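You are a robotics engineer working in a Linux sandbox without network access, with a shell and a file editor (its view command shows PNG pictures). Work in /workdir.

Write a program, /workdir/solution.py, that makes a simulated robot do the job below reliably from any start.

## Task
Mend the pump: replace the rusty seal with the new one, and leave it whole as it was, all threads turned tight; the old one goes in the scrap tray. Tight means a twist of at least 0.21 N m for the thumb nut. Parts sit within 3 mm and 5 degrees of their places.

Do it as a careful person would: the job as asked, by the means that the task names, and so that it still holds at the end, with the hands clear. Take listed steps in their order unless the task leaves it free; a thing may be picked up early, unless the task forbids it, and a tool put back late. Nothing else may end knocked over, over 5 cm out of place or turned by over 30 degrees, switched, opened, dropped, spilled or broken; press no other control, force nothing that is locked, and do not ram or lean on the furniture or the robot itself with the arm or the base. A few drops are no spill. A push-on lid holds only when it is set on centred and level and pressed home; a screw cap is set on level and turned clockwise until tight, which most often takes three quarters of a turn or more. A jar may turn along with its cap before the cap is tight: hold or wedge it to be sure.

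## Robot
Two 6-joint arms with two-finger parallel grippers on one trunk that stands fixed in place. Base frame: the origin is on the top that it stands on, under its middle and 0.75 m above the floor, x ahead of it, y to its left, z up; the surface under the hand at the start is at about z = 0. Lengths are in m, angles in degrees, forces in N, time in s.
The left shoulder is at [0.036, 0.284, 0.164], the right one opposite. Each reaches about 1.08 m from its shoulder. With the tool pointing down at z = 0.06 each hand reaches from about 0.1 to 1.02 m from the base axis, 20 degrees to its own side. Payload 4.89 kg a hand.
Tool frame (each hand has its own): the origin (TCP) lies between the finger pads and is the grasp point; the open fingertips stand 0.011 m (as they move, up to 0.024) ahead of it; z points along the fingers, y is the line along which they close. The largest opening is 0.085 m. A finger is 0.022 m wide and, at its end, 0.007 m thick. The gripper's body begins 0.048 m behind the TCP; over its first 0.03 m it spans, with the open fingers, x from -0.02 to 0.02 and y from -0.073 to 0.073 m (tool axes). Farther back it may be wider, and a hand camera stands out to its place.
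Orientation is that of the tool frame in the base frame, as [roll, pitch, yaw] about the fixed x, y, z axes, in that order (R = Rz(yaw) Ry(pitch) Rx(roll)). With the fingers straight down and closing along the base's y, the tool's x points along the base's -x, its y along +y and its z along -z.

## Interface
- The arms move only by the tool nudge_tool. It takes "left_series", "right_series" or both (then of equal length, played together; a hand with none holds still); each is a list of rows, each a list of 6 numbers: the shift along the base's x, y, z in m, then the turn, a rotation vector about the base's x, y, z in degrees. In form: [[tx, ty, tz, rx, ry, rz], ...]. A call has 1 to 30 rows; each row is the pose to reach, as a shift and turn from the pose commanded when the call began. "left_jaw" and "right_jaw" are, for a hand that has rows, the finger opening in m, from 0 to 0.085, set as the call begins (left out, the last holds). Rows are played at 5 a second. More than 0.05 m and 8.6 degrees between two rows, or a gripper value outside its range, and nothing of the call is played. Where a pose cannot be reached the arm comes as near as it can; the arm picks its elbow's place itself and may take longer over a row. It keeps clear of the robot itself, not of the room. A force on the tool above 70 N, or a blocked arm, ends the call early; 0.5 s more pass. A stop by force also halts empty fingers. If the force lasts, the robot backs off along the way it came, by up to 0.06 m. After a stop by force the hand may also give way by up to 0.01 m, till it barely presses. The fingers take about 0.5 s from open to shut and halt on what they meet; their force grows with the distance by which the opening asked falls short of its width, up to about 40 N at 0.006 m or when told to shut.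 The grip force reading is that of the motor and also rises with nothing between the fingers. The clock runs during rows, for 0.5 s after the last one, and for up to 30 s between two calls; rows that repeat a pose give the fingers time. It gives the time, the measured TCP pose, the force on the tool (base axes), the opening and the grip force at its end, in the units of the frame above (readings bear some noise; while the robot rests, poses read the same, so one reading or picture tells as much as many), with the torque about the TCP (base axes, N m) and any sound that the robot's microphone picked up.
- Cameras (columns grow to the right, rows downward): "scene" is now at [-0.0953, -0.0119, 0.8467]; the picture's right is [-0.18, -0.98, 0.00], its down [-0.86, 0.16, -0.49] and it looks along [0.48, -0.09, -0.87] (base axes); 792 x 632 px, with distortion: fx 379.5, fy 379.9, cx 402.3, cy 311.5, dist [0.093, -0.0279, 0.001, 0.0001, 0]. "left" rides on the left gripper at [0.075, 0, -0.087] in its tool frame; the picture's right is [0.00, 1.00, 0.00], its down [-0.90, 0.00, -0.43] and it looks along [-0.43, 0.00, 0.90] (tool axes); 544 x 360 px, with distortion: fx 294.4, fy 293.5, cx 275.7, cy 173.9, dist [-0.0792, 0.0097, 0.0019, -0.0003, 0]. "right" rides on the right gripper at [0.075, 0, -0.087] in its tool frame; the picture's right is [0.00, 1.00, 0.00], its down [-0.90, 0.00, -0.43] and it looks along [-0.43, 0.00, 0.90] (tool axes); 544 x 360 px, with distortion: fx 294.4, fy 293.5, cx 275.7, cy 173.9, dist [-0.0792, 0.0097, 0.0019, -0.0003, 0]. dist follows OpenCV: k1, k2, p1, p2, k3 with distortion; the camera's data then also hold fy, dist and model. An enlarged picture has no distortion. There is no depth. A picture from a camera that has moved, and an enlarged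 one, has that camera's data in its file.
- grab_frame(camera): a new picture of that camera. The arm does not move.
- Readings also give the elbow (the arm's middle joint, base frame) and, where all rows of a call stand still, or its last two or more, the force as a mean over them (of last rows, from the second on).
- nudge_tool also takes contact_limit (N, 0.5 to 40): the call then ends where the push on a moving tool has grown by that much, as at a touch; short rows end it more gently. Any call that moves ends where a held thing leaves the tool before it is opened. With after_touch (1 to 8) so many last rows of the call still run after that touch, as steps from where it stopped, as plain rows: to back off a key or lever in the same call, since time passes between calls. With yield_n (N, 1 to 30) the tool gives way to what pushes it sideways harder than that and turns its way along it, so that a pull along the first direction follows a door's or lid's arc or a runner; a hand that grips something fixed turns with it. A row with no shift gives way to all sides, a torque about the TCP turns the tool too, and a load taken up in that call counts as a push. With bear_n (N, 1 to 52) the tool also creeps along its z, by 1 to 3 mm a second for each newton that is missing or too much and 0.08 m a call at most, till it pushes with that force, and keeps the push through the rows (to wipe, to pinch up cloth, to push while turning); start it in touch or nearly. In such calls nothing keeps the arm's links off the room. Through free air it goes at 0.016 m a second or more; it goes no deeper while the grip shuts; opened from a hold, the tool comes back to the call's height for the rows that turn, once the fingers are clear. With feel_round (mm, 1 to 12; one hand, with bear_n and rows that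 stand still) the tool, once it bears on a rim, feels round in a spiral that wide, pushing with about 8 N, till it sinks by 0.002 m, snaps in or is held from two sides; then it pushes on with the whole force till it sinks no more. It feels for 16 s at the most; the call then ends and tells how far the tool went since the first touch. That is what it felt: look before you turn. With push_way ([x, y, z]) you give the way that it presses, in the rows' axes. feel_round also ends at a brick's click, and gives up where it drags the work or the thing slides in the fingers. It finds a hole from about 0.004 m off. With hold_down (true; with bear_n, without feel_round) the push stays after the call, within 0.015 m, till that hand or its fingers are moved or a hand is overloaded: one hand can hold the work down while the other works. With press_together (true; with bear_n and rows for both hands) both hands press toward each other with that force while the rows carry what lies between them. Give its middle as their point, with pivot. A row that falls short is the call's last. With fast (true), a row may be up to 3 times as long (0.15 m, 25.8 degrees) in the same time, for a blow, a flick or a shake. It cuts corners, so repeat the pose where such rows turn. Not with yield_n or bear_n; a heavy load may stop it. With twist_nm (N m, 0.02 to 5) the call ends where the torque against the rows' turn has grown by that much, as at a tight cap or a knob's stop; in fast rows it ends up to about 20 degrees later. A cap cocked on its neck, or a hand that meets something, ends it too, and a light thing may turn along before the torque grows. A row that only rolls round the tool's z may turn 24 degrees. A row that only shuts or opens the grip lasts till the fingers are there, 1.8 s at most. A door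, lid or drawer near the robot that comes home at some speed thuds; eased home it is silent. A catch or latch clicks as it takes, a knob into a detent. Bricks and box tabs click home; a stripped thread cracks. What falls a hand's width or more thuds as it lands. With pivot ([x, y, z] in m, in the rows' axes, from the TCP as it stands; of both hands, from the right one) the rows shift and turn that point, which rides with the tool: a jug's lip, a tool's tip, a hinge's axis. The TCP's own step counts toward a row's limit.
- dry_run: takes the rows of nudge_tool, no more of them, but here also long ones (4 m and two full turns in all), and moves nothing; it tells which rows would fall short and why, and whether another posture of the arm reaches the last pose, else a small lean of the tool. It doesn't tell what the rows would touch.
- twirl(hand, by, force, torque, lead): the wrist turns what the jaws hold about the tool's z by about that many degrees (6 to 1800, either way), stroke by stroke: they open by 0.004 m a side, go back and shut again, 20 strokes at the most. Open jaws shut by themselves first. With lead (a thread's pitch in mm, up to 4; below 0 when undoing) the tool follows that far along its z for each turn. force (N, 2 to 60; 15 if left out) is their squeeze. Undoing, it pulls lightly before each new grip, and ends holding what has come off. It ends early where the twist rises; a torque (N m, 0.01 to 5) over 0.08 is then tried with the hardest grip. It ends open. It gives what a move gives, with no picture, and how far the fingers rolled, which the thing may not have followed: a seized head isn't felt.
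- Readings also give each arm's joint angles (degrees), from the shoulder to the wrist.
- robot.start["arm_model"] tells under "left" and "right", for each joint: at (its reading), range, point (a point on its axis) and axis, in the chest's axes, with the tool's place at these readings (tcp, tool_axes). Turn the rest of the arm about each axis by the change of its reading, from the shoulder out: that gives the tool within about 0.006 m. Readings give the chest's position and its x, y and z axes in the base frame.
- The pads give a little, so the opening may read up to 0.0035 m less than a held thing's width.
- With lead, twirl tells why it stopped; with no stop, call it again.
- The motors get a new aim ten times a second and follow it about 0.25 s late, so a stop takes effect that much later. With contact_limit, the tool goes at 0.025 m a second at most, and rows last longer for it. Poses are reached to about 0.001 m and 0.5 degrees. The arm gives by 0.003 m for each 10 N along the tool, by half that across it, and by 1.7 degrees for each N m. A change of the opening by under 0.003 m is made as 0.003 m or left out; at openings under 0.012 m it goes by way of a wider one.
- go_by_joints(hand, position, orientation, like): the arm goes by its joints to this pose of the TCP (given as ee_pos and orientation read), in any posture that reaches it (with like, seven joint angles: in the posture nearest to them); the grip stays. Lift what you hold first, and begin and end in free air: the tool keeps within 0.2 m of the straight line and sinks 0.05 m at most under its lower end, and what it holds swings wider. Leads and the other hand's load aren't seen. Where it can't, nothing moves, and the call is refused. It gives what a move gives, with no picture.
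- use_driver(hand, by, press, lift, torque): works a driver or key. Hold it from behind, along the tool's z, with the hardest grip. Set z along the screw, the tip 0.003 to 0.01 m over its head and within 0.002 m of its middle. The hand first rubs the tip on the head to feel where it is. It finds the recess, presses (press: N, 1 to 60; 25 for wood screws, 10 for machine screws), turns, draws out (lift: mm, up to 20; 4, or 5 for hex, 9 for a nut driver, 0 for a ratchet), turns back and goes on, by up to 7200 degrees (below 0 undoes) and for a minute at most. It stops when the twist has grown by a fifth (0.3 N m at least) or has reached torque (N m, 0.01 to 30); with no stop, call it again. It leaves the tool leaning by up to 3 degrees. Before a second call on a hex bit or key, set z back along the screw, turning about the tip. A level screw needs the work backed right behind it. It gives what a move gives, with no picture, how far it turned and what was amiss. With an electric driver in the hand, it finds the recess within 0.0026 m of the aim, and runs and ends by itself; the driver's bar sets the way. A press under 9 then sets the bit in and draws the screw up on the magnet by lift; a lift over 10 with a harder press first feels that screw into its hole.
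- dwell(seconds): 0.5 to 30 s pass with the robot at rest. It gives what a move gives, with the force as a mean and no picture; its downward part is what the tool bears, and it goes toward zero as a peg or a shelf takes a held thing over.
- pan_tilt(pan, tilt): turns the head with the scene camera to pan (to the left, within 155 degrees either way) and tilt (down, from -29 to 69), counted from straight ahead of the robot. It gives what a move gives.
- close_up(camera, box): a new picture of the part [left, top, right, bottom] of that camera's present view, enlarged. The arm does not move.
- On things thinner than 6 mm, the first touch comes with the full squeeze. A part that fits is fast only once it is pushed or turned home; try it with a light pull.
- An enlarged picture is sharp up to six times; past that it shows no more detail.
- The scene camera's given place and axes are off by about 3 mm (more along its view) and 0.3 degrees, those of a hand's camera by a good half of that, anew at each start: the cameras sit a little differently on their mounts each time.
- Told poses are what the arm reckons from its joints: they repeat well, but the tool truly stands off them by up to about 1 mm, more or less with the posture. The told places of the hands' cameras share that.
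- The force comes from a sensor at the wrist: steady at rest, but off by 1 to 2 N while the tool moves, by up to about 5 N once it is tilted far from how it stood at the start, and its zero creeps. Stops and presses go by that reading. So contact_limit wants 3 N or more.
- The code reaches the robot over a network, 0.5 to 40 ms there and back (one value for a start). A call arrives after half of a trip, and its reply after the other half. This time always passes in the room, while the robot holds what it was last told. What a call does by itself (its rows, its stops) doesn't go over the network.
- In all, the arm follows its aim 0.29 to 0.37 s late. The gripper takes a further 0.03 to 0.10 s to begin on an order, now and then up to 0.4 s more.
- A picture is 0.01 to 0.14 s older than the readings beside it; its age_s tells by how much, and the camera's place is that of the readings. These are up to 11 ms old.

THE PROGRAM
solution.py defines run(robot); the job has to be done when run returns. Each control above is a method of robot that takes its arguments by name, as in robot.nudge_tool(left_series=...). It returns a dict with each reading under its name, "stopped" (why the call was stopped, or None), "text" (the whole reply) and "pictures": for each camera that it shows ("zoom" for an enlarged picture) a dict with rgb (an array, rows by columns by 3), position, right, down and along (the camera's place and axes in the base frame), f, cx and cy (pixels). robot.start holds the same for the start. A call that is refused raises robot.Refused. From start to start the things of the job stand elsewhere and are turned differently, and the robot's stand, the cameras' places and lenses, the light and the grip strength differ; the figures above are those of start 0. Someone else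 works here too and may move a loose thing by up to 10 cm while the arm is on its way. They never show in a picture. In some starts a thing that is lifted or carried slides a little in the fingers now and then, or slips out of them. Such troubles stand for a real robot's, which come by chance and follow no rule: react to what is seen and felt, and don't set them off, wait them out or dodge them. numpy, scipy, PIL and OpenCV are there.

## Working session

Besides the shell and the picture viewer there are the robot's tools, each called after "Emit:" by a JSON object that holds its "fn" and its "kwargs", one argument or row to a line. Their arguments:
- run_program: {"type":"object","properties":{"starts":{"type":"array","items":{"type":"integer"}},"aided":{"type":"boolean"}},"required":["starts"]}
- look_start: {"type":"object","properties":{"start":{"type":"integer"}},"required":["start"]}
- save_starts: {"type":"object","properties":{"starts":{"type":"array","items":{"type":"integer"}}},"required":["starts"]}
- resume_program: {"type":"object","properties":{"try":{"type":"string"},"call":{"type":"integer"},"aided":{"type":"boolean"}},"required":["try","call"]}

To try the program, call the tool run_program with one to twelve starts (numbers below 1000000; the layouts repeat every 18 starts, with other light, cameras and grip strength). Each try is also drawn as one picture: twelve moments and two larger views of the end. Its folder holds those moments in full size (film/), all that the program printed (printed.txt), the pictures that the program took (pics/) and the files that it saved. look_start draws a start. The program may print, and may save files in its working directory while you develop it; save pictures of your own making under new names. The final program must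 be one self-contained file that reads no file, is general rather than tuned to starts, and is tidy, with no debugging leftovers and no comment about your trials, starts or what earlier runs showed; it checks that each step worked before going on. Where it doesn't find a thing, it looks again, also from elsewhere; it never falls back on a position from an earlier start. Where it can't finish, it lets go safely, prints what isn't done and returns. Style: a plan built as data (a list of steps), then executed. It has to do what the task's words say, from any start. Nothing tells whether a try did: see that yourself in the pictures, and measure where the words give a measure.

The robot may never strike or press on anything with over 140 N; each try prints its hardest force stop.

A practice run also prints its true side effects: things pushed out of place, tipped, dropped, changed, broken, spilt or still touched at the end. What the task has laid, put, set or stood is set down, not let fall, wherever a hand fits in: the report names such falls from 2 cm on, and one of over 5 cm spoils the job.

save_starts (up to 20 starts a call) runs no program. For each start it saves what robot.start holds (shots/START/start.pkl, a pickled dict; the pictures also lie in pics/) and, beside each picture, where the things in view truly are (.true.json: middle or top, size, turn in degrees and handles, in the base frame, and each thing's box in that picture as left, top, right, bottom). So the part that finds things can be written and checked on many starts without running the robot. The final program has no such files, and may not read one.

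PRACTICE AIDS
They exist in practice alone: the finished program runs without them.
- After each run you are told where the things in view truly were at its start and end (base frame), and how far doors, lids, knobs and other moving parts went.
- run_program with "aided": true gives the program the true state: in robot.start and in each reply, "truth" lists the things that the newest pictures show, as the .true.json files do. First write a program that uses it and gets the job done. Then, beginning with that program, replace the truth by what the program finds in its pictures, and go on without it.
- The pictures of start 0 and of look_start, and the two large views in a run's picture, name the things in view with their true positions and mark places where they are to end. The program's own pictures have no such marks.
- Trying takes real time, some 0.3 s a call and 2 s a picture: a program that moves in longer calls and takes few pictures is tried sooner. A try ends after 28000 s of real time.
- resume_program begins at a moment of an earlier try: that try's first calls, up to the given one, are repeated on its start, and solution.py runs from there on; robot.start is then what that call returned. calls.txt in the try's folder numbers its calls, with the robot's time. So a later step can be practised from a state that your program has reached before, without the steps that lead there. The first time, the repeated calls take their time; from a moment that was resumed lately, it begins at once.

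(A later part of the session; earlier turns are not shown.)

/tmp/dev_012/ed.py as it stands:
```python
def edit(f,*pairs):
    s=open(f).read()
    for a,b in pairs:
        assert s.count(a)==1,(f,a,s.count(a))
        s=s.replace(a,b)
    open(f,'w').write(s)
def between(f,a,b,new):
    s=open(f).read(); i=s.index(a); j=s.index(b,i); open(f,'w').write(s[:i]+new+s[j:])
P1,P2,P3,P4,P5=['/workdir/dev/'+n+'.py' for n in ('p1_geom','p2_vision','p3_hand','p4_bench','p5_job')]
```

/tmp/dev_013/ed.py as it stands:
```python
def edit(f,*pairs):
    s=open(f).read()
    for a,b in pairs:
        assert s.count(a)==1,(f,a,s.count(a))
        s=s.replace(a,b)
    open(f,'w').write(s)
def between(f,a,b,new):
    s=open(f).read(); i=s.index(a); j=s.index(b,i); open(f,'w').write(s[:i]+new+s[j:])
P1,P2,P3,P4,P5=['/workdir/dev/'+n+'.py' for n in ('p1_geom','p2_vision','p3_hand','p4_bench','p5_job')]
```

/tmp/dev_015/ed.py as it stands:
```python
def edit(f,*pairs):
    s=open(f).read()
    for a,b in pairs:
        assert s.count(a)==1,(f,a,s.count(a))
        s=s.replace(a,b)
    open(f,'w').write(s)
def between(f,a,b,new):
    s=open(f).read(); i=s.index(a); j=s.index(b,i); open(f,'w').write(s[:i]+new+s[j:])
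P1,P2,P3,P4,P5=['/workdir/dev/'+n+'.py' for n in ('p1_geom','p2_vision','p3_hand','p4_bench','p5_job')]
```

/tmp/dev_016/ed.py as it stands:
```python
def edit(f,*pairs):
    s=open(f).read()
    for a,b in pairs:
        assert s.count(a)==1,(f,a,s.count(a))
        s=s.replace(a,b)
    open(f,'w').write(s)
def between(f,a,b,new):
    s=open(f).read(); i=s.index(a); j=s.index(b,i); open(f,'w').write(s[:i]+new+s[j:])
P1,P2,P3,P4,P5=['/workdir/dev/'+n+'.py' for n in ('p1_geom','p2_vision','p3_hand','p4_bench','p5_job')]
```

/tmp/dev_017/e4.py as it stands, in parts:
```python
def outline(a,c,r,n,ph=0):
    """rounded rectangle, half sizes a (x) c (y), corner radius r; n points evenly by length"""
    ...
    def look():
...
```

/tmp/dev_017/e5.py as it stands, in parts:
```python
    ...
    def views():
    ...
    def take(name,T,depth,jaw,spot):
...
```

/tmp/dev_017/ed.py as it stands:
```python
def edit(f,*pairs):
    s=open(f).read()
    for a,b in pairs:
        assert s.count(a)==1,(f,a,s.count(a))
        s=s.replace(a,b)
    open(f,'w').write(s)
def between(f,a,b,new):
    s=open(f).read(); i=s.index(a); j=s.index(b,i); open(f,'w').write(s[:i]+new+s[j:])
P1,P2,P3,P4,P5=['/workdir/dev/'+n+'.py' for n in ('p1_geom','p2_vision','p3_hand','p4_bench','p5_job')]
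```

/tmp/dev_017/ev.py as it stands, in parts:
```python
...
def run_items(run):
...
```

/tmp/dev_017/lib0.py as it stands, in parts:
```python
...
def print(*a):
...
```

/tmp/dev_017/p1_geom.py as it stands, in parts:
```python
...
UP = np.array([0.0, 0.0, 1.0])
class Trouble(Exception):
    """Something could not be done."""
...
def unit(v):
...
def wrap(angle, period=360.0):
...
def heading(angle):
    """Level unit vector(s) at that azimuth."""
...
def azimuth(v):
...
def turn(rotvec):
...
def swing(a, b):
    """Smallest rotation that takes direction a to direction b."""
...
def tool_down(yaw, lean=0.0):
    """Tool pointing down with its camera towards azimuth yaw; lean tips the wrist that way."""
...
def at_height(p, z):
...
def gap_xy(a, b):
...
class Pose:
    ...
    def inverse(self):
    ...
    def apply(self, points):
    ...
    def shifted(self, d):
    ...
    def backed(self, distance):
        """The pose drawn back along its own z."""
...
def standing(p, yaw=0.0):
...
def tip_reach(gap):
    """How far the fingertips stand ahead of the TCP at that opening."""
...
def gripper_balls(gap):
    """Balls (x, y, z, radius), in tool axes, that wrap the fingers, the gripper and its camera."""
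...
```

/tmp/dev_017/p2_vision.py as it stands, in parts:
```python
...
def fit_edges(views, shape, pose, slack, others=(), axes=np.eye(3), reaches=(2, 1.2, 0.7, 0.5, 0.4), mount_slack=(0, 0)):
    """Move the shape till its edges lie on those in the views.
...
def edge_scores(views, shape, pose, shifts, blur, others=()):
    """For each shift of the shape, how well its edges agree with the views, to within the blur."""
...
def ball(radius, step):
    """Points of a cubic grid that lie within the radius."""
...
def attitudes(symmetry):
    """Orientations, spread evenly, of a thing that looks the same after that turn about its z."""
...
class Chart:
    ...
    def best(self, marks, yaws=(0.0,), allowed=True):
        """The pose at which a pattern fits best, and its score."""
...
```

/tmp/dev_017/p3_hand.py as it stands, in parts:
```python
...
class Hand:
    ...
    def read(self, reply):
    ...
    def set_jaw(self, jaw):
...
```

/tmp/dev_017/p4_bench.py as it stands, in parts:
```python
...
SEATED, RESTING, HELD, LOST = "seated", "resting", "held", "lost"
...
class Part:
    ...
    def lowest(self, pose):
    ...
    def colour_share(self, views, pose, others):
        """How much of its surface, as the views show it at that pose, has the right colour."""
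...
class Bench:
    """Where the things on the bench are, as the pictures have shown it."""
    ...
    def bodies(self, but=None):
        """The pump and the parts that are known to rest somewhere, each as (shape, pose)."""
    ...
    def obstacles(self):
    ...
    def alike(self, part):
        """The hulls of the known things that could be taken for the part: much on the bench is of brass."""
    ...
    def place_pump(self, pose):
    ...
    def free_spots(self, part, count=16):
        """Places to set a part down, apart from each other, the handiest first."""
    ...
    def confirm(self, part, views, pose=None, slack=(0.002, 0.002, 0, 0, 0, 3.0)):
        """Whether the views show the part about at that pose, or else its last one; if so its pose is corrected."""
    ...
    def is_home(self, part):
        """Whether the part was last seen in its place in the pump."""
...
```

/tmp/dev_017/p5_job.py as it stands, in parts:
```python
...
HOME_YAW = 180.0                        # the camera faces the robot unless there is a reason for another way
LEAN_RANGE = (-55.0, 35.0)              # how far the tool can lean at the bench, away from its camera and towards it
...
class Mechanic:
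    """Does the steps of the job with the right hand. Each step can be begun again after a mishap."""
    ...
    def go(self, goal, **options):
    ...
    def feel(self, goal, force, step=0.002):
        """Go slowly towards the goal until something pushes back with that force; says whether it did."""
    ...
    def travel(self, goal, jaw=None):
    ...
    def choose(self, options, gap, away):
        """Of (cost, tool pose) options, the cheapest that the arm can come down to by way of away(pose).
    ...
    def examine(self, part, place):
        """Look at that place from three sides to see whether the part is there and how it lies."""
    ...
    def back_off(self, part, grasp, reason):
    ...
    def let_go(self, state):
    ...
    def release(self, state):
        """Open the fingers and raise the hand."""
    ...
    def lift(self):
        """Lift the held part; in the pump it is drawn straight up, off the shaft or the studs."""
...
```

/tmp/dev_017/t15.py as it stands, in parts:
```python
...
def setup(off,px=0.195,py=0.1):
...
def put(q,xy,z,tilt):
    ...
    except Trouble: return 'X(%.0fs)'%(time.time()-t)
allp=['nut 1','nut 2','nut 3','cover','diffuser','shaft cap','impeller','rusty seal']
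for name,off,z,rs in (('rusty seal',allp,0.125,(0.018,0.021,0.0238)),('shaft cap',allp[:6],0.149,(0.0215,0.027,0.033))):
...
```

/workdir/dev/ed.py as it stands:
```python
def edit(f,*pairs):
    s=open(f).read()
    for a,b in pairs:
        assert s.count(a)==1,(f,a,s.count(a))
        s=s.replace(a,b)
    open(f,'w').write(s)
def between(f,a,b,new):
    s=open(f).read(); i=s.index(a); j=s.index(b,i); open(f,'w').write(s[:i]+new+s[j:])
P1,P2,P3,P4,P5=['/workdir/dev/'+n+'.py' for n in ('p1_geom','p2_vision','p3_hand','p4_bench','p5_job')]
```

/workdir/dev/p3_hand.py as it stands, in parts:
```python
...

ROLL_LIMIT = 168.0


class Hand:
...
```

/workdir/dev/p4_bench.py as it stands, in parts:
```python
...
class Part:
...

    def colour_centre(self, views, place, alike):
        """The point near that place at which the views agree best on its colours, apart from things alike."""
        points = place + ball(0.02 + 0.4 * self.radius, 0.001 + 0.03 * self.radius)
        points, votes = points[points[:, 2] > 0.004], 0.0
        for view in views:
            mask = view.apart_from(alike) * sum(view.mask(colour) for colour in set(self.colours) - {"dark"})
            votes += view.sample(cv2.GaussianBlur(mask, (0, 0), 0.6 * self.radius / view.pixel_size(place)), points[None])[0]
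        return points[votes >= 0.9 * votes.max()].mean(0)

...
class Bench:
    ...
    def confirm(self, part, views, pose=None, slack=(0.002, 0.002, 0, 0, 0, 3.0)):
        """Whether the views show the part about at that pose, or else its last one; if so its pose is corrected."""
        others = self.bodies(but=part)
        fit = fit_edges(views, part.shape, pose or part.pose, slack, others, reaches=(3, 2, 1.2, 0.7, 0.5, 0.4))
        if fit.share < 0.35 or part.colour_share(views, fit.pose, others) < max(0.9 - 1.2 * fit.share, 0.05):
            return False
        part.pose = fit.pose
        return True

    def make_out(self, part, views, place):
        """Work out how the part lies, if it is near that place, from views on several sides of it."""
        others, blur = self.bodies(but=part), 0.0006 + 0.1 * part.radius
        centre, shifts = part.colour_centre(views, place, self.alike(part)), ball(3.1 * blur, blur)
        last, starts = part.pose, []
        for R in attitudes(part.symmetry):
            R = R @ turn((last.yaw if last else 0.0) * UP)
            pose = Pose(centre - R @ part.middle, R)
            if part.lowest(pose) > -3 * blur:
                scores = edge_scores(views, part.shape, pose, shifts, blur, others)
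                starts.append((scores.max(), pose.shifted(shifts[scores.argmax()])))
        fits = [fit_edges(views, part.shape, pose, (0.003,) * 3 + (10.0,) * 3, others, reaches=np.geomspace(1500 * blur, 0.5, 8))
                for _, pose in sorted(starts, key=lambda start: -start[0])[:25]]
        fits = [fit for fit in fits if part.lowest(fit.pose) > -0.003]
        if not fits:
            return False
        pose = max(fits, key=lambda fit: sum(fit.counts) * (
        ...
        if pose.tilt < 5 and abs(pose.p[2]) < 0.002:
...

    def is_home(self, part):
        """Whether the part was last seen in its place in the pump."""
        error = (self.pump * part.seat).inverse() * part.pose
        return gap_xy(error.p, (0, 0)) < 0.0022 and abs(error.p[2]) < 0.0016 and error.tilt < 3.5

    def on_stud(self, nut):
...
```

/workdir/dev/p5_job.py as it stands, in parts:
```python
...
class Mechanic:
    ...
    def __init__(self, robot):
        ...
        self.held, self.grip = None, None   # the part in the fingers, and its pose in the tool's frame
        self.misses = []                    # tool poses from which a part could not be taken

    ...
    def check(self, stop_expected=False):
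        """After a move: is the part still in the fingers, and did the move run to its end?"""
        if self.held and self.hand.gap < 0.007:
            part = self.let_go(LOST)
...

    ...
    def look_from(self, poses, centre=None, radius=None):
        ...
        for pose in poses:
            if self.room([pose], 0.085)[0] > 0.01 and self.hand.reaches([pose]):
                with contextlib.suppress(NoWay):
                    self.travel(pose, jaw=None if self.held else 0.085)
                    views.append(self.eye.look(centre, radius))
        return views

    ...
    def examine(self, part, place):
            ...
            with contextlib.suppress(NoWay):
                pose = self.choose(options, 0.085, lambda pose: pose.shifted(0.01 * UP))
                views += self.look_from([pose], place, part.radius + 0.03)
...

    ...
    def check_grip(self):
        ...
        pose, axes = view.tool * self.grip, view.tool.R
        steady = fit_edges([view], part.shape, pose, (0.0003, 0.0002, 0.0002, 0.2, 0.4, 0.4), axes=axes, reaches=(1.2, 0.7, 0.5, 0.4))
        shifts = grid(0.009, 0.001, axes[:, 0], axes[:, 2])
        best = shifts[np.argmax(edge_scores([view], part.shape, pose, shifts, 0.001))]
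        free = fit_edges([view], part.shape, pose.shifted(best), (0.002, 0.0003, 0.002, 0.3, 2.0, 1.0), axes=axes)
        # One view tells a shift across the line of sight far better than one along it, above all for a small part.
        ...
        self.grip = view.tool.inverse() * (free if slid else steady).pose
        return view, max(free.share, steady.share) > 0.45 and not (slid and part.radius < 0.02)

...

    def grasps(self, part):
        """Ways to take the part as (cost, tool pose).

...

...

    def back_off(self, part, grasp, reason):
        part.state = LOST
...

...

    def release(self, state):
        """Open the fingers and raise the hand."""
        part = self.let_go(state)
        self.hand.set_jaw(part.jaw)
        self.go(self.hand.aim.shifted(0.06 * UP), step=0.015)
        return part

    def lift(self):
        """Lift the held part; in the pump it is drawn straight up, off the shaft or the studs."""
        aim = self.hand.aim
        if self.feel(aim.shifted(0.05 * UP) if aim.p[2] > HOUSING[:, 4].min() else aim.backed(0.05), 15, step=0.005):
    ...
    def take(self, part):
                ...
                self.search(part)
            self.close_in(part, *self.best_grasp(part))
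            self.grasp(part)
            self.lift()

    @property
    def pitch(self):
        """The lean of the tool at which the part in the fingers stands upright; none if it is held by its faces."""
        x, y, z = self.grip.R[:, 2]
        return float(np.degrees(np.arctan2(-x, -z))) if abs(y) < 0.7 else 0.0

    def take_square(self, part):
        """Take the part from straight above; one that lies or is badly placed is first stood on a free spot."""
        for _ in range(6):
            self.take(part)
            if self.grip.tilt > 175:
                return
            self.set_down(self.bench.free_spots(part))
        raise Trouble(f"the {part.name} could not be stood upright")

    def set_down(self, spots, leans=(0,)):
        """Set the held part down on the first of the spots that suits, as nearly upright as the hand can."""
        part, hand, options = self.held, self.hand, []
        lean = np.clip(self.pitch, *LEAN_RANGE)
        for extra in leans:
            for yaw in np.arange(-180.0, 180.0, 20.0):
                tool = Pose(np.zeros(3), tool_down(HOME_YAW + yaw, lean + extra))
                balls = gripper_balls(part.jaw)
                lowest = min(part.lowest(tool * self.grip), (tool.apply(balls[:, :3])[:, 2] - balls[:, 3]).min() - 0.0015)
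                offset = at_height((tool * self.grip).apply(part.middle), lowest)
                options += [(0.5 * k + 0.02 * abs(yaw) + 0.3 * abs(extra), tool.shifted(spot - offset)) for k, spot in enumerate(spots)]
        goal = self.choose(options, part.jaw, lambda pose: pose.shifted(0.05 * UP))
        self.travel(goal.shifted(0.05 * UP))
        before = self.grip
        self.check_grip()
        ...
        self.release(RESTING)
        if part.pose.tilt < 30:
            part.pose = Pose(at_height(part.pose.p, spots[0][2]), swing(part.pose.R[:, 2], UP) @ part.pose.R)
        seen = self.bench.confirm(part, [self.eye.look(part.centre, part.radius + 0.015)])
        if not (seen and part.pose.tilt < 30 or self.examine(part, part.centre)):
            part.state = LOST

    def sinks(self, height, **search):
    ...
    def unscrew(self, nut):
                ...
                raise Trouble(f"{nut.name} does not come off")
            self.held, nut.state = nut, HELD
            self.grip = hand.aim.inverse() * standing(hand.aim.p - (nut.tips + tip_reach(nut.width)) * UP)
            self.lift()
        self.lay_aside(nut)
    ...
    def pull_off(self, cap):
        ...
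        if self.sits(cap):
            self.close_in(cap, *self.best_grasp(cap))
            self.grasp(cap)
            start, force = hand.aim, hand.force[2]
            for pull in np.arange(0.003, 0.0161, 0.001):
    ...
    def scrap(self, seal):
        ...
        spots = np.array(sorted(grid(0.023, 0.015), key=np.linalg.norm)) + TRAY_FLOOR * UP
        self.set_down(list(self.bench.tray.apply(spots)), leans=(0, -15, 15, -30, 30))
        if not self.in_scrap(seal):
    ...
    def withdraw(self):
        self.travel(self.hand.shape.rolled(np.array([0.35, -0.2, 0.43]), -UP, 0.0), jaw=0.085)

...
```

```bash
cd /workdir; cat > /tmp/e.py <<'E'
exec(open('/workdir/dev/ed.py').read())
edit(P4,
('''    @property
    def height(self):
''','''    @property
    def small(self):
        return self.radius < 0.02

    @property
    def height(self):
'''),
('''    def colour_centre(self, views, place, alike):''','''    def fit(self, views, pose, slack, others=(), **options):
        """Fit its edges to the views. A part with lugs is also tried at the turn at which they show best."""
        fit = fit_edges(views, self.shape, pose, slack, others, **options)
        if not self.symmetry:
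            return fit
        lugs, spins = self.shape[self.shape[:, :2].any(1)], np.arange(-self.symmetry / 2, self.symmetry / 2, 1.5)
        turned = max((fit.pose * standing(np.zeros(3), spin) for spin in spins),
                     key=lambda pose: edge_scores(views, lugs, pose, np.zeros((1, 3)), 0.001, [(self.shape, pose), *others])[0])
        return max(fit, fit_edges(views, self.shape, turned, slack, others, **options), key=lambda fit: fit.share)

    def colour_centre(self, views, place, alike):'''),
('fit = fit_edges(views, part.shape, pose or part.pose, slack, others, reaches=(3,','fit = part.fit(views, pose or part.pose, slack, others, reaches=(3,'),
('''        return gap_xy(error.p, (0, 0)) < 0.0022 and abs(error.p[2]) < 0.0016 and error.tilt < 3.5
''','''        twist = abs(wrap(error.yaw, part.symmetry)) if part.symmetry else 0.0
        return gap_xy(error.p, (0, 0)) < 0.0022 and abs(error.p[2]) < 0.0016 and max(error.tilt, twist) < 3.5
'''))
between(P4,'    def make_out(self','    def is_home','''    def poses_about(self, part, views, centre):
        """Poses in which the part may lie about that centre, each after a measure of how well it agrees with the views."""
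        others, blur = self.bodies(but=part), 0.0006 + 0.1 * part.radius
        shifts, starts = ball(3.1 * blur, blur), []
        for R in attitudes(part.symmetry):
            R = R @ turn((part.pose.yaw if part.pose else 0.0) * UP)
            pose = Pose(centre - R @ part.middle, R)
            if part.lowest(pose) > -3 * blur:
                scores = edge_scores(views, part.shape, pose, shifts, blur, others)
                starts.append((scores.max(), pose.shifted(shifts[scores.argmax()])))
        fits = [fit_edges(views, part.shape, pose, (0.003,) * 3 + (10.0,) * 3, others, reaches=np.geomspace(1500 * blur, 0.5, 8))
                for _, pose in sorted(starts, key=lambda start: -start[0])[:25]]
        return [(sum(fit.counts) * (fit.share + 0.5 * part.colour_share(views, fit.pose, others) - 0.8), fit.pose)
                for fit in fits if part.lowest(fit.pose) > -0.003]

    def make_out(self, part, views, place):
        """Work out how the part lies, if it is near that place, from views on several sides of it."""
        centre, found = part.colour_centre(views, place, self.alike(part)), []
        for _ in range(2):
            found += self.poses_about(part, views, centre)
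            if not found:
                return False
            _, pose = max(found, key=lambda item: item[0])
            centre = pose.apply(part.middle)
        if pose.tilt < 5 and abs(pose.p[2]) < 0.002:
            pose = Pose(at_height(pose.p, 0.0), swing(pose.R[:, 2], UP) @ pose.R)
        return self.confirm(part, views, pose)

''')
edit(P5,
('steady = fit_edges([view], part.shape, pose, (','steady = part.fit([view], pose, ('),
('free = fit_edges([view], part.shape, pose.shifted(best), (','free = part.fit([view], pose.shifted(best), ('),
('not (slid and part.radius < 0.02)','not (slid and part.small)'),
('self.hand.gap < 0.007:','self.hand.gap < 0.003:'))
E
python /tmp/e.py; cat > /tmp/a.py <<'E'
exec(open('/workdir/dev/ev.py').read())
import time
for run,ks,name,pump,place,true in (('017_start407',(113,114,115),'new seal',(0.146,0.0507),(0.1635,0.0442,0.134),(0.1635,0.0442)),('017_start404',(122,123,124),'rusty seal',(0.1949,0.1001),(0.2004,0.0816,0.134),(0.202,0.081))):
    view,items=run_items(run); vs=[view(k) for k in ks]
    b=Bench(); b.place_pump(standing([*pump,0])); b.tray=standing([0.2,-0.23,0],90)
    for p in b.parts.values(): p.state=LOST
    q=b.parts[name]; others=b.bodies(but=q)
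    t=time.time(); print(b.make_out(q,vs,np.array(place)),time.time()-t,q.pose.p,q.pose.tilt)
view,items=run_items('017_start410')
b=Bench(); b.place_pump(standing([0.1453,0.0003,0])); b.tray=standing([0.16,-0.25,0],90)
for p in b.parts.values(): p.state=LOST
q=b.parts['cover']
for ks,p,yaw in (((168,),(473.9,-169.8,0),-26.6),((171,),(473.9,-169.8,0),-24.6),((172,),(145.6,-0.4,206.6),0),((173,),(145,-3,206.6),0),((175,176),(145.2,0.3,154),0)):
    t=time.time(); r=b.confirm(q,[view(k) for k in ks],standing(np.array(p)/1000,yaw)); print(ks,r,q.pose.p,q.pose.yaw,b.is_home(q),time.time()-t)
t=time.time(); print(b.make_out(q,[view(k) for k in (55,56,57)],np.array([0.4165,-0.1225,0.01])),time.time()-t,q.pose.p,q.pose.tilt,q.pose.yaw)
E
python /tmp/a.py
```

```text
True 7.748531818389893 [0.16412528 0.04430413 0.1373438 ] 179.4710891918727
True 7.579655408859253 [0.20151005 0.08102226 0.13724861] 179.68260304698512
(168,) True [ 4.74011377e-01 -1.69851137e-01  3.46944695e-18] -19.66452635455847 False 0.3618171215057373
(171,) True [ 4.73810214e-01 -1.69860694e-01  1.04083409e-17] -19.63667372570504 False 0.30289554595947266
(172,) True [ 0.14572624 -0.0004298   0.2066    ] 5.200129889666221 False 0.2925221920013428
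(173,) True [ 0.14509431 -0.00297272  0.2066    ] 6.729260079234052 False 0.3001060485839844
(175, 176) True [0.14522761 0.0003222  0.154     ] 12.328229945960661 False 0.703911304473877
True 18.055270195007324 [ 0.42251432 -0.12189285  0.01020931] 8.615559002042152 -18.915796541987575
```

```bash
cd /workdir; cat > /tmp/e.py <<'E'
exec(open('/workdir/dev/ed.py').read())
between(P5,'    def grasps(self, part):','    def back_off(','''    def pinches(self, part):
        """Kinds of pinch, the best first, each as (span, opening, lines); a line is (point, across, ahead, depth).

        Held by its handle a part can be set down upright. In a tight place, or upside down, its faces or its rim must do.
        """
        axis, (radius, _, low, high), handle = part.pose.R[:, 2], part.shape[0, 2:], part.shape[part.handle, 4:].mean()
        outwards = azimuth(part.centre - self.bench.pump.p) if 0.01 < gap_xy(part.centre, self.bench.pump.p) < 0.05 else HOME_YAW
        level = unit(np.cross(UP if 10 < part.pose.tilt < 170 else heading(outwards), axis))
        around = [turn(clock * axis) @ level for clock in np.arange(0.0, 360.0, 15.0)]
        middle, plate, depth = part.pose.apply(part.height / 2 * UP), part.pose.apply((low + high) / 2 * UP), handle - part.tips
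        yield part.width, part.jaw, [(part.pose.apply(handle * UP), across, -axis, depth) for across in around]
        if part.small:
            yield part.height, part.jaw, [(middle, across, np.cross(level, axis), depth) for across in (axis, -axis)]
        elif 2 * radius < WIDE:
            yield 2 * radius, WIDE, [(plate, across, -axis, 0.007) for across in around]
        else:
            yield high - low, WIDE, [(plate + (radius - 0.008) * out, across, -out, 0.007) for out in around for across in (axis, -axis)]

    def grasps(self, part, span, lines):
        """Ways to take the part along those lines, as (cost, tool pose); ways like one that has failed cost more."""
        floor = part.lowest(part.pose) + 0.002
        for (point, y, ahead, most), pitch in itertools.product(lines, np.arange(-170.0, 181.0, 10.0)):
            z = turn(pitch * y) @ ahead
            x = np.cross(y, z)
            if z[2] > (-0.55 if part.small else -0.3) or abs(y[2]) > (0.65 if part.small else 0.8):
                continue
            tilt_left = abs(pitch + np.clip(-pitch, *LEAN_RANGE))
            misses = sum(gap_xy(point, miss.p) < 0.035 and x @ miss.R[:, 0] > 0.75 for miss in self.misses)
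            cost = tilt_left + 0.4 * abs(pitch) + 0.01 * abs(wrap(azimuth(x) - HOME_YAW)) + 50 * misses
            for aside in (0.0, -0.007, 0.007):
                depth = min(most, (point[2] - floor + aside * x[2] - 0.011 * abs(x[2])) / -z[2])
                if depth > -0.002:
                    yield cost + 10000 * abs(aside), Pose(point + aside * x, np.stack([x, y, z], 1)).backed(tip_reach(span) - depth)

    def best_grasp(self, part):
        """The tool's pose and opening for taking the part, and the part's span between the fingers."""
        for span, opening, lines in self.pinches(part):
            options = list(self.grasps(part, span, lines))
            for jaw in (opening, min(span + 0.005, WIDE)):
                with contextlib.suppress(NoWay):
                    return self.choose(options, jaw, lambda pose: pose.backed(0.1)), jaw, span
        self.shove(part)
        raise Trouble(f"the fingers could not get about the {part.name}")

    def shove(self, part, length=0.055):
        """With the shut fingers, push a part out to where there is more room."""
        part.state = LOST
        centre, solids = part.centre, self.bench.obstacles()

        def room(way, distances):
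            return np.min([solid(centre + np.outer(distances, way)) for solid in solids])

        ways = [way for way in heading(np.arange(0.0, 360.0, 20.0)) if room(way, (0.005, 0.015, 0.03)) > room(way, (0,)) - 0.002]
        for way in sorted(ways, key=lambda way: -room(way, (length,))):
            tips = at_height(centre + (length - part.radius - 0.016) * way, part.lowest(part.pose) + 0.005)
            options = [(abs(lean) + 0.01 * abs(yaw), Pose(tips, tool_down(HOME_YAW + yaw, lean)).backed(tip_reach(0.0)))
                       for yaw in np.arange(-180.0, 180.0, 20.0) for lean in (0, -15, 15, -30)]
            with contextlib.suppress(NoWay):
                goal = self.choose(options, 0.0, lambda pose: pose.shifted(-length * way))
                self.travel(goal.shifted(0.06 * UP - length * way), jaw=0.0)
                if not self.feel(goal.shifted(-length * way), 5, step=0.004):
                    self.feel(goal, 6, step=0.004)
                self.go(self.hand.aim.shifted(0.06 * UP), step=0.015)
                return

    def close_in(self, part, grasp, jaw):
        """Bring the open fingers about the part, looking on the way whether it is still there."""
        hold = part.pose.inverse() * grasp
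        self.travel(grasp.backed(0.1), jaw=jaw)
        for back in (0.1, 0.04, 0.0):
            goal = (part.pose * hold).backed(back)
            if back == 0.04:
                self.go(goal)
            blocked_way = back == 0 and self.feel(goal, 6, step=0.004)
            if blocked_way or not self.bench.confirm(part, [self.eye.look(part.centre, part.radius + 0.015)]):
                self.back_off(part, grasp, "is not where it was")
        if np.linalg.norm((part.pose * hold).p - self.hand.aim.p) > 0.001:
            self.go(part.pose * hold)

    def grasp(self, part):
        """Shut the fingers on the part and note how it sits in them."""
        pose, jaw, span = self.best_grasp(part)
        self.close_in(part, pose, jaw)
        self.hand.set_jaw(0.0)
        view = self.eye.look(part.centre, part.radius + 0.015)
        if not self.bench.confirm(part, [view]) or abs(self.hand.gap + 0.001 - span) > 0.004:
            self.hand.set_jaw(jaw)
            self.back_off(part, self.hand.aim, "did not come between the fingers")
        self.hold(part, view.tool.inverse() * part.pose, by_rim=span != part.width and not part.small)

    def hold(self, part, grip, by_rim=False):
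        self.held, self.grip, self.by_rim, part.state = part, grip, by_rim, HELD

    @property
    def opening(self):
        """The opening that sets the held part free."""
        return WIDE if self.by_rim else self.held.jaw

''')
between(P5,'    def release(self, state):','    def lift(self):','''    def release(self, state):
        """Open the fingers and raise the hand; from a rim they are first drawn back."""
        jaw, part = self.opening, self.let_go(state)
        self.hand.set_jaw(jaw)
        if self.by_rim:
            self.feel(self.hand.aim.backed(0.02), 5, step=0.005)
        self.go(self.hand.aim.shifted(0.06 * UP), step=0.015)
        return part

''')
between(P5,'''            self.close_in(part, *self.best_grasp(part))''','        self.travel(goal.shifted(0.05 * UP))','''            self.grasp(part)
            self.lift()

    def take_square(self, part):
        """Take the part from straight above; one that lies or is badly placed is first stood on a free spot."""
        for _ in range(6):
            self.take(part)
            if self.grip.tilt > 175 and not self.by_rim:
                return
            self.set_down(self.bench.free_spots(part))
        raise Trouble(f"the {part.name} could not be stood upright")

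    def stances(self):
        """Tool poses that hold the part down on the origin, each after the tilt that it is left with."""
        part, axis, balls = self.held, self.grip.R[:, 2], gripper_balls(self.opening)
        hinge = np.array([1.0, 0, 0] if self.by_rim and abs(axis[1]) > 0.7 else [0, 1.0, 0])
        upright = np.degrees(np.arctan2(np.cross(UP, axis) @ hinge, -axis[2]))
        for lean in np.arange(-70.0, 70.0, 10.0) + upright % 10:
            tool = Pose(np.zeros(3), tool_down(HOME_YAW) @ turn(lean * hinge))
            pose, undersides = tool * self.grip, tool.apply(balls[:, :3])[:, 2] - balls[:, 3]
            lowest = min(part.lowest(pose), undersides.min() - 0.0015)
            if undersides[balls[:, 3] > 0.015].min() > lowest + 0.012:
                yield pose.tilt + 0.2 * abs(lean), tool.shifted(-at_height(pose.apply(part.middle), lowest))

    def set_down(self, spots):
        """Set the held part down on the first of the spots that suits, as nearly upright as the hand can."""
        part, hand = self.held, self.hand
        options = [(0.5 * tilt + 0.5 * k + 0.02 * abs(yaw), standing(spot, yaw) * tool)
                   for tilt, tool in sorted(self.stances(), key=lambda stance: stance[0])[:7]
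                   for k, spot in enumerate(spots) for yaw in np.arange(-180.0, 180.0, 20.0)]
        goal = self.choose(options, self.opening, lambda pose: pose.shifted(0.05 * UP))
''')
edit(P5,
('''        if part.pose.tilt < 30:
            part.pose = Pose(at_height(part.pose.p, spots[0][2]), swing(part.pose.R[:, 2], UP) @ part.pose.R)
        seen = self.bench.confirm(part, [self.eye.look(part.centre, part.radius + 0.015)])
        if not (seen and part.pose.tilt < 30 or self.examine(part, part.centre)):
            part.state = LOST
''','''        upright = part.pose.tilt < 30
        part.pose = Pose(at_height(part.centre, spots[0][2]), swing(part.pose.R[:, 2], UP) @ part.pose.R)
        if not (upright and self.bench.confirm(part, [self.eye.look(part.centre, part.radius + 0.015)])
                or self.examine(part, part.centre)):
            part.state = LOST
'''),
('''        self.misses = []  ''','''        self.by_rim = False                 # whether it is a large part that is not held by its handle
        self.misses = []  '''),
('''            self.held, nut.state = nut, HELD
            self.grip = hand.aim.inverse() * standing(hand.aim.p - (nut.tips + tip_reach(nut.width)) * UP)
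''','''            self.hold(nut, hand.aim.inverse() * standing(hand.aim.p - (nut.tips + tip_reach(nut.width)) * UP))
'''),
('''            self.close_in(cap, *self.best_grasp(cap))
            self.grasp(cap)
            start''','''            self.grasp(cap)
            start'''),
('''        self.close_in(cap, *self.best_grasp(cap))
        self.grasp(cap)
        loose''','''        self.grasp(cap)
        loose'''),
(', leans=(0, -15, 15, -30, 30))',')'),
("pose], 0.085)[0]","pose], WIDE)[0]"),("else 0.085)\n","else WIDE)\n"),("choose(options, 0.085,","choose(options, WIDE,"),("0.0), jaw=0.085)","0.0), jaw=WIDE)"),
)
edit(P3,('ROLL_LIMIT = 168.0\n','ROLL_LIMIT = 168.0\nWIDE = 0.085                            # the largest opening\n'))
E
python /tmp/e.py; grep -n "0\.085" dev/p*.py | cut -c1-150
cat > dev/t16.py <<'E'
# turning large parts over, and wedged parts: offline feasibility
exec(open('/workdir/dev/t15.py').read().split("allp=")[0])
allp=['nut 1','nut 2','nut 3','cover','diffuser','shaft cap','impeller','rusty seal']
shoved=[]
Mechanic.travel=lambda s,g,jaw=None: shoved.append(g); Mechanic.feel=lambda s,*a,**k: False; Mechanic.go=lambda s,*a,**k: None
def both(m,q):
    t=time.time(); n=len(shoved)
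    try: g,j,span=m.best_grasp(q)
    except Trouble: return ('shove' if len(shoved)>n else 'X')+'(%.0fs)'%(time.time()-t)
    m.hold(q,g.inverse()*q.pose,span!=q.width and not q.small); st=min(m.stances(),key=lambda s:s[0])
    return '%.0f/%.0f lean %.0f->%.0f tilt %.0f (%.0fs) |'%(span*1e3,j*1e3,180-g.tilt,180-st[1].tilt,(st[1]*m.grip).tilt,time.time()-t)
if 'big' in sys.argv:
  for name,tilts in (('impeller',(180,143,90,0)),('diffuser',(180,145,90)),('cover',(135.7,180,90)),('nut 1',(0,90,180)),('new seal',(90,180)),('shaft cap',(90,180))):
    for tilt in tilts:
        out=[]
        for xy in ((0.3175,-0.072),(0.237,0.021),(0.0826,0.0)):
            m=setup(allp); q=m.bench.parts[name]; put(q,xy,0,tilt); out.append(both(m,q))
        print(name,tilt,*out)
if 'wedge' in sys.argv:
  for name,tilt in (('nut 1',0),('nut 1',90)):
    for what,places in (('mast',[0.0625*heading(a)[:2] for a in (-90,-60,-30,0,40,70,100)]),('motor',[(0.195,0.1)+0.079*heading(a)[:2] for a in (-130,-80,-40,0,90,140)]),
                        ('tray',[(0.21+a,-0.23+b) for a,b in ((0.031,0.041),(0.031,0),(0.065,0),(0,-0.075))])):
        out=[]
        for xy in places:
            m=setup(allp); q=m.bench.parts[name]; put(q,xy,0.004*m.bench.tray.inverse().apply(np.r_[xy,0]).__abs__().__lt__((0.06,0.05,1)).all(),tilt); out.append(both(m,q).split(' tilt')[0])
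        print(name,tilt,what,*out,sep=' | ')
E
python dev/t16.py big > /tmp/o1 2>&1 & python dev/t16.py wedge > /tmp/o2 2>&1; wait; cat /tmp/o1 /tmp/o2
```

```text
dev/p1_geom.py:168:        solid_box(standing([0, 0, 0]), (-0.12, -0.027, 0.085), (0.071, 0.027, 0.118)),
dev/p1_geom.py:176:    return float(np.interp(gap, [0.0, 0.02, 0.04, 0.06, 0.085], [0.024, 0.0235, 0.022, 0.0185, 0.011]))
dev/p1_geom.py:183:    balls += [(0.078, 0, -0.099, 0.022), (0.052, 0, -0.112, 0.018), (0, 0, -0.085, 0.028)]
dev/p2_vision.py:75:                                        else (0.022, self.gap / 2 * (0.09 - back) / 0.05, 0.085))
dev/p2_vision.py:292:            bare |= seen & (np.abs(tints - usual)[..., :2] < (0.06, 0.085)).all(-1) & (tints[..., 2] > 0.55 * usual[2])
dev/p3_hand.py:6:WIDE = 0.085                            # the largest opening
dev/p4_bench.py:166:        spout = (chart.layer("brass", 0.14), patch(0.005, 0.03, -0.085, -0.06))
impeller 180 70/85 lean 70->50 tilt 60 (4s) | 70/85 lean 70->50 tilt 60 (4s) | 70/85 lean 70->50 tilt 60 (6s) |
impeller 143 70/85 lean 63->40 tilt 40 (5s) | X(11s) X(13s)
impeller 90 24/38 lean 57->40 tilt 10 (0s) | X(8s) X(14s)
impeller 0 24/38 lean 0->0 tilt 0 (0s) | 24/38 lean 30->30 tilt 0 (0s) | 24/38 lean 30->30 tilt 0 (1s) |
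diffuser 180 82/85 lean 70->50 tilt 60 (4s) | 82/85 lean 70->50 tilt 60 (4s) | 82/85 lean 70->50 tilt 60 (5s) |
diffuser 145 82/85 lean 66->40 tilt 40 (6s) | X(11s) X(15s)
diffuser 90 38/52 lean 71->20 tilt 0 (0s) | X(6s) 38/52 lean 69->30 tilt 0 (2s) |
cover 135.7 32/46 lean 66->60 tilt 10 (1s) | 7/85 lean 66->60 tilt 30 (7s) | 7/85 lean 53->60 tilt 30 (12s) |
cover 180 shove(5s) shove(5s) shove(6s)
cover 90 32/46 lean 71->20 tilt 0 (0s) | 7/85 lean 45->60 tilt 30 (4s) | 7/85 lean 15->60 tilt 30 (4s) |
nut 1 0 27/41 lean 0->0 tilt 0 (0s) | 27/41 lean 30->30 tilt 0 (0s) | 27/41 lean 30->30 tilt 0 (1s) |
nut 1 90 27/41 lean 20->60 tilt 10 (0s) | 27/41 lean 30->40 tilt 80 (1s) | 16/41 lean 40->1 tilt 90 (2s) |
nut 1 180 27/41 lean 20->60 tilt 100 (0s) | 27/41 lean 50->60 tilt 70 (0s) | 27/41 lean 50->60 tilt 70 (0s) |
new seal 90 26/40 lean 50->40 tilt 0 (0s) | 26/40 lean 30->40 tilt 80 (1s) | 12/40 lean 40->4 tilt 90 (2s) |
new seal 180 26/40 lean 20->60 tilt 100 (0s) | 26/40 lean 20->60 tilt 100 (0s) | 26/40 lean 50->60 tilt 70 (0s) |
shaft cap 90 19/33 lean 30->60 tilt 0 (0s) | 19/33 lean 50->40 tilt 0 (0s) | 19/33 lean 30->60 tilt 60 (0s) |
shaft cap 180 19/33 lean 30->60 tilt 90 (0s) | 19/33 lean 30->60 tilt 90 (0s) | 19/33 lean 30->60 tilt 90 (0s) |
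nut 1 | 0 | mast | 27/41 lean 10->10 | 27/41 lean 20->20 | 27/41 lean 30->30 | 27/41 lean 50->50 | X(5s) | 27/41 lean 30->30 | 27/41 lean 30->30
nut 1 | 0 | motor | X(5s) | 27/41 lean 30->30 | 27/41 lean 20->20 | 27/41 lean 30->30 | 27/41 lean 20->20 | 27/41 lean 20->20
nut 1 | 0 | tray | X(5s) | 27/41 lean 10->10 | 27/41 lean 10->10 | 27/32 lean 30->30
nut 1 | 90 | mast | 27/41 lean 10->40 | 16/41 lean 10->4 | 16/41 lean 30->1 | X(3s) | X(4s) | 16/41 lean 30->4 | 16/21 lean 40->5
nut 1 | 90 | motor | X(3s) | 16/41 lean 40->5 | 16/41 lean 40->2 | 16/41 lean 30->1 | shove(3s) | 27/41 lean 40->50
nut 1 | 90 | tray | 27/41 lean 42->50 | X(4s) | 27/32 lean 40->50 | 16/41 lean 10->5
```

```bash
cd /workdir; cat > /tmp/e.py <<'E'
exec(open('/workdir/dev/ed.py').read())
between(P5,'    def shove(self','    def close_in(','''    def drag_out(self, part, length=0.04):
        """Press the shut fingers on a part and draw it out to where there is more room."""
        part.state = LOST
        centre, solids = part.centre, self.bench.obstacles()
        top = at_height(centre, part.pose.apply(outline(part.shape, UP)[0])[:, 2].max())

        def room(way, *distances):
            return np.min([solid(centre + np.outer(distances, way)) for solid in solids])

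        ways = [way for way in heading(np.arange(0.0, 360.0, 20.0)) if room(way, 0.005, 0.015, 0.03) > room(way, 0.0) - 0.002]
        for way in sorted(ways, key=lambda way: -room(way, length)):
            options = [(abs(lean) + 0.01 * abs(yaw), Pose(top + length * way, tool_down(HOME_YAW + yaw, lean)).backed(tip_reach(0.0)))
                       for yaw in np.arange(-180.0, 180.0, 20.0) for lean in (0, -15, 15, -30, 30, -45)]
            with contextlib.suppress(NoWay):
                start = self.choose(options, 0.0, lambda pose: pose.shifted(-length * way)).shifted(-length * way)
                self.travel(start.shifted(0.02 * UP), jaw=0.0)
                if self.feel(start.shifted(centre - top), 3):
                    self.feel(self.hand.aim.shifted(-0.0015 * UP), 8)
                    self.feel(self.hand.aim.shifted(length * way), 12, step=0.004)
                self.go(self.hand.aim.shifted(0.06 * UP), step=0.015)
                return

''')
edit(P5,('self.shove(part)','self.drag_out(part)'))
E
python /tmp/e.py; python dev/t16.py big > /tmp/o1 2>&1 & python dev/t16.py wedge > /tmp/o2 2>&1; wait; grep -E "X|shove" /tmp/o1; cat /tmp/o2
```

```text
impeller 143 70/85 lean 63->40 tilt 40 (6s) | X(12s) shove(13s)
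impeller 90 24/38 lean 57->40 tilt 10 (0s) | X(9s) shove(13s)
diffuser 145 82/85 lean 66->40 tilt 40 (7s) | shove(10s) shove(13s)
diffuser 90 38/52 lean 71->20 tilt 0 (0s) | X(7s) 38/52 lean 69->30 tilt 0 (2s) |
cover 180 shove(4s) X(6s) shove(5s)
nut 1 | 0 | mast | 27/41 lean 10->10 | 27/41 lean 20->20 | 27/41 lean 30->30 | 27/41 lean 50->50 | shove(4s) | 27/41 lean 30->30 | 27/41 lean 30->30
nut 1 | 0 | motor | X(5s) | 27/41 lean 30->30 | 27/41 lean 20->20 | 27/41 lean 30->30 | 27/41 lean 20->20 | 27/41 lean 20->20
nut 1 | 0 | tray | X(5s) | 27/41 lean 10->10 | 27/41 lean 10->10 | 27/32 lean 30->30
nut 1 | 90 | mast | 27/41 lean 10->40 | 16/41 lean 10->4 | 16/41 lean 30->1 | X(4s) | shove(2s) | 16/41 lean 30->4 | 16/21 lean 40->5
nut 1 | 90 | motor | X(4s) | 16/41 lean 40->5 | 16/41 lean 40->2 | 16/41 lean 30->1 | shove(2s) | 27/41 lean 40->50
nut 1 | 90 | tray | 27/41 lean 42->50 | shove(2s) | 27/32 lean 40->50 | 16/41 lean 10->5
```

```bash
cd /workdir; cat > /tmp/a.py <<'E'
import sys; sys.argv=['']
exec(open('/workdir/dev/t16.py').read())
m=setup(allp); q=m.bench.parts['nut 1']; put(q,(0.241,-0.189),0.004,0); q.state=LOST
top=at_height(q.centre,0.0197)
for lean in (0,-15,15):
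    print(lean,[ (round(1000*m.room([Pose(top,tool_down(180+yaw,lean)).backed(0.024)],0.0)[0],1)) for yaw in np.arange(-180,180,20.)])
for xy in ((0.048,0.04),(0.144,0.04)):
  top=np.array([*xy,0.027])
  for lean in (0,-15,15,-30,30,-45):
    print(xy,lean,[ (round(1000*m.room([Pose(top,tool_down(180+yaw,lean)).backed(0.024)],0.0)[0])) for yaw in np.arange(-180,180,20.)])
E
python /tmp/a.py
```

```text
0 [np.float64(-0.0), np.float64(-8.1), np.float64(-11.1), np.float64(-10.3), np.float64(-4.7), np.float64(-4.7), np.float64(-10.3), np.float64(-11.1), np.float64(-8.1), np.float64(-0.0), np.float64(-8.1), np.float64(-11.1), np.float64(-10.3), np.float64(-4.7), np.float64(-4.7), np.float64(-10.3), np.float64(-11.1), np.float64(-8.1)]
-15 [np.float64(5.0), np.float64(1.0), np.float64(-1000.0), np.float64(0.5), np.float64(2.5), np.float64(-3.3), np.float64(-16.3), np.float64(-22.8), np.float64(-22.8), np.float64(-15.6), np.float64(-22.8), np.float64(-22.8), np.float64(-22.8), np.float64(-20.1), np.float64(-20.1), np.float64(-22.8), np.float64(-20.5), np.float64(-10.5)]
15 [np.float64(-15.6), np.float64(-22.8), np.float64(-22.8), np.float64(-22.8), np.float64(-20.1), np.float64(-20.1), np.float64(-22.8), np.float64(-20.5), np.float64(-10.5), np.float64(5.0), np.float64(1.0), np.float64(-1000.0), np.float64(0.5), np.float64(2.5), np.float64(-3.3), np.float64(-16.3), np.float64(-22.8), np.float64(-22.8)]
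(0.048, 0.04) 0 [-29, -29, -22, -15, -25, -29, -26, -29, -29, -29, -29, -32, -15, -25, -29, -26, -29, -29]
(0.048, 0.04) -15 [-52, -48, -34, -48, -52, -45, -27, -27, -27, -26, -16, -12, -4, -2, -14, -21, -34, -45]
(0.048, 0.04) 15 [-26, -23, -10, -2, -2, -14, -21, -34, -45, -52, -48, -34, -48, -52, -45, -27, -27, -27]
(0.048, 0.04) -30 [-75, -78, -64, -78, -75, -55, -28, -27, -20, -20, -14, -8, 1, 6, 0, -15, -43, -56]
(0.048, 0.04) 30 [-23, -37, -33, 1, 6, 0, -15, -43, -56, -75, -78, -64, -78, -75, -55, -28, -27, -20]
(0.048, 0.04) -45 [-92, -102, -89, -102, -91, -61, -26, -15, -12, -41, -49, -39, -12, 3, 12, -3, -26, -61]
(0.144, 0.04) 0 [-29, -29, -29, -29, -29, -29, -34, -36, -34, -29, -29, -29, -29, -29, -29, -34, -36, -34]
(0.144, 0.04) -15 [-22, -16, -13, -8, -10, -11, -23, -34, -38, -49, -50, -41, -42, -51, -49, -38, -34, -26]
(0.144, 0.04) 15 [-49, -50, -41, -42, -51, -49, -38, -34, -26, -22, -14, -14, 0, -4, -11, -23, -34, -38]
(0.144, 0.04) -30 [-26, -15, -10, -9, -7, -5, -11, -27, -47, -67, -78, -72, -73, -78, -66, -42, -36, -24]
(0.144, 0.04) 30 [-67, -78, -72, -73, -78, -66, -42, -36, -24, -26, -32, -12, -5, 4, -1, -11, -27, -47]
(0.144, 0.04) -45 [-40, -42, -38, -14, 1, 12, 1, -18, -45, -80, -99, -97, -98, -99, -79, -45, -25, -50]
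```

```bash
cd /workdir; cat > /tmp/e.py <<'E'
exec(open('/workdir/dev/ed.py').read())
between(P5,'    def drag_out(self','    def close_in(','''    def drag_out(self, part, length=0.04):
        """Press the shut fingers on a part and draw it out to where there is more room."""
        part.state, solids = LOST, self.bench.obstacles()
        heights = part.pose.apply(outline(part.shape, UP)[0])[:, 2]
        top, waist = at_height(part.centre, heights.max()), at_height(part.centre, heights.min() + 0.02)

        def room(way, *distances):
            return np.min([solid(waist + np.outer(distances, way)) for solid in solids])

        ways = [way for way in heading(np.arange(0.0, 360.0, 20.0)) if room(way, 0.005, 0.015, 0.03) > room(way, 0.0) - 0.002]
        for way in sorted(ways, key=lambda way: -room(way, length) - room(way, length / 4)):
            end = top + (length + 0.005) * way
            options = [(abs(lean) + 0.01 * abs(yaw), Pose(end, tool_down(HOME_YAW + yaw, lean)).backed(tip_reach(0.0)))
                       for yaw in np.arange(-180.0, 180.0, 20.0) for lean in (0, -15, 15, -30, 30, -45)]
            with contextlib.suppress(NoWay):
                start = self.choose(options, 0.0, lambda pose: pose.shifted(-length * way)).shifted(-length * way)
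                self.travel(start.shifted(0.02 * UP), jaw=0.0)
                if self.feel(start.shifted(part.centre - top), 3):
                    self.feel(self.hand.aim.shifted(-0.0015 * UP), 8)
                    self.feel(self.hand.aim.shifted(length * way), 12, step=0.004)
                self.go(self.hand.aim.shifted(0.06 * UP), step=0.015)
                return

''')
edit(P5,('''        part.state, solids = LOST, self.bench.obstacles()
''','''        part.state = LOST
        solids = self.bench.obstacles()
'''))
E
python /tmp/e.py; (python dev/mock.py 4 "drop:nut 2:1=(0.3,0.0,0,180)" "drop:shaft cap:3=(0.3,-0.05,0,90)" "slide:cover:2=(4,0,0)" > /tmp/o1 2>&1; python dev/mock.py 3 "move:new seal=45" >> /tmp/o1 2>&1) & python dev/t16.py wedge > /tmp/o2 2>&1;  python dev/mock.py 14 >> /tmp/o2 2>&1; wait; cat /tmp/o1 /tmp/o2; grep -h chose /tmp/mock3/log.txt | cut -c1-60 | awk '{print $6,$8}' | tr '\n' ';'
```

```text
press on the shaft cap: the shaft cap slipped out of the fingers
screw nut 2 tight: the nut 2 slipped out of the fingers
The pump is mended.
sim 1211 s, real 83 s, 195 pictures unused {}
rusty seal [15.0, -330.0, -121.0] False | new seal [0.0, -0.0, 0.0] False | impeller [-0.1, 0.0, 0.0] False | shaft cap [-0.0, -0.0, 0.0] True | diffuser [0.0, -0.0, 0.0] False | cover [-0.1, 0.0, 0.0] False | nut 1 [-0.1, 0.0, 0.0] True | nut 2 [-0.1, 0.1, 0.0] True | nut 3 [-0.1, -0.1, 0.0] True
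fit the new seal: the new seal is not where it was
The pump is mended.
sim 1081 s, real 58 s, 165 pictures unused {}
rusty seal [-133.0, -300.0, -121.0] False | new seal [0.1, 0.1, 0.0] False | impeller [-0.1, -0.0, 0.0] False | shaft cap [-0.0, -0.0, 0.0] True | diffuser [-0.0, -0.0, 0.0] False | cover [-0.1, 0.0, 0.0] False | nut 1 [0.0, -0.0, 0.0] True | nut 2 [-0.1, 0.1, 0.0] True | nut 3 [-0.1, -0.1, 0.0] True
nut 1 | 0 | mast | 27/41 lean 10->10 | 27/41 lean 20->20 | 27/41 lean 30->30 | 27/41 lean 50->50 | shove(4s) | 27/41 lean 30->30 | 27/41 lean 30->30
nut 1 | 0 | motor | shove(5s) | 27/41 lean 30->30 | 27/41 lean 20->20 | 27/41 lean 30->30 | 27/41 lean 20->20 | 27/41 lean 20->20
nut 1 | 0 | tray | shove(4s) | 27/41 lean 10->10 | 27/41 lean 10->10 | 27/32 lean 30->30
nut 1 | 90 | mast | 27/41 lean 10->40 | 16/41 lean 10->4 | 16/41 lean 30->1 | X(4s) | shove(2s) | 16/41 lean 30->4 | 16/21 lean 40->5
nut 1 | 90 | motor | X(4s) | 16/41 lean 40->5 | 16/41 lean 40->2 | 16/41 lean 30->1 | shove(2s) | 27/41 lean 40->50
nut 1 | 90 | tray | 27/41 lean 42->50 | shove(2s) | 27/32 lean 40->50 | 16/41 lean 10->5
The pump is mended.
sim 1004 s, real 48 s, 149 pictures unused {}
rusty seal [17.0, -190.0, -121.0] False | new seal [0.1, -0.1, 0.0] False | impeller [0.0, 0.0, 0.0] False | shaft cap [0.0, -0.0, 0.0] True | diffuser [-0.1, -0.1, 0.0] False | cover [-0.1, 0.0, 0.0] False | nut 1 [0.1, 0.1, 0.0] True | nut 2 [-0.1, 0.1, 0.0] True | nut 3 [-0.1, -0.0, 0.0] True
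180 0;180 0;180 0;180 0;180 0;180 0;180 0;180 0;180 0;180 0;180 0;180 0;180 0;165 0;180 20;-60 20;35 0;180 20;180 20;180 0;180 0;180 0;-180 0;180 0;180 0;180 0;180 0;180 0;-180 0;180 0;-180 0;180 0;31 0;180 0;86 0;180 0;37 0;
```

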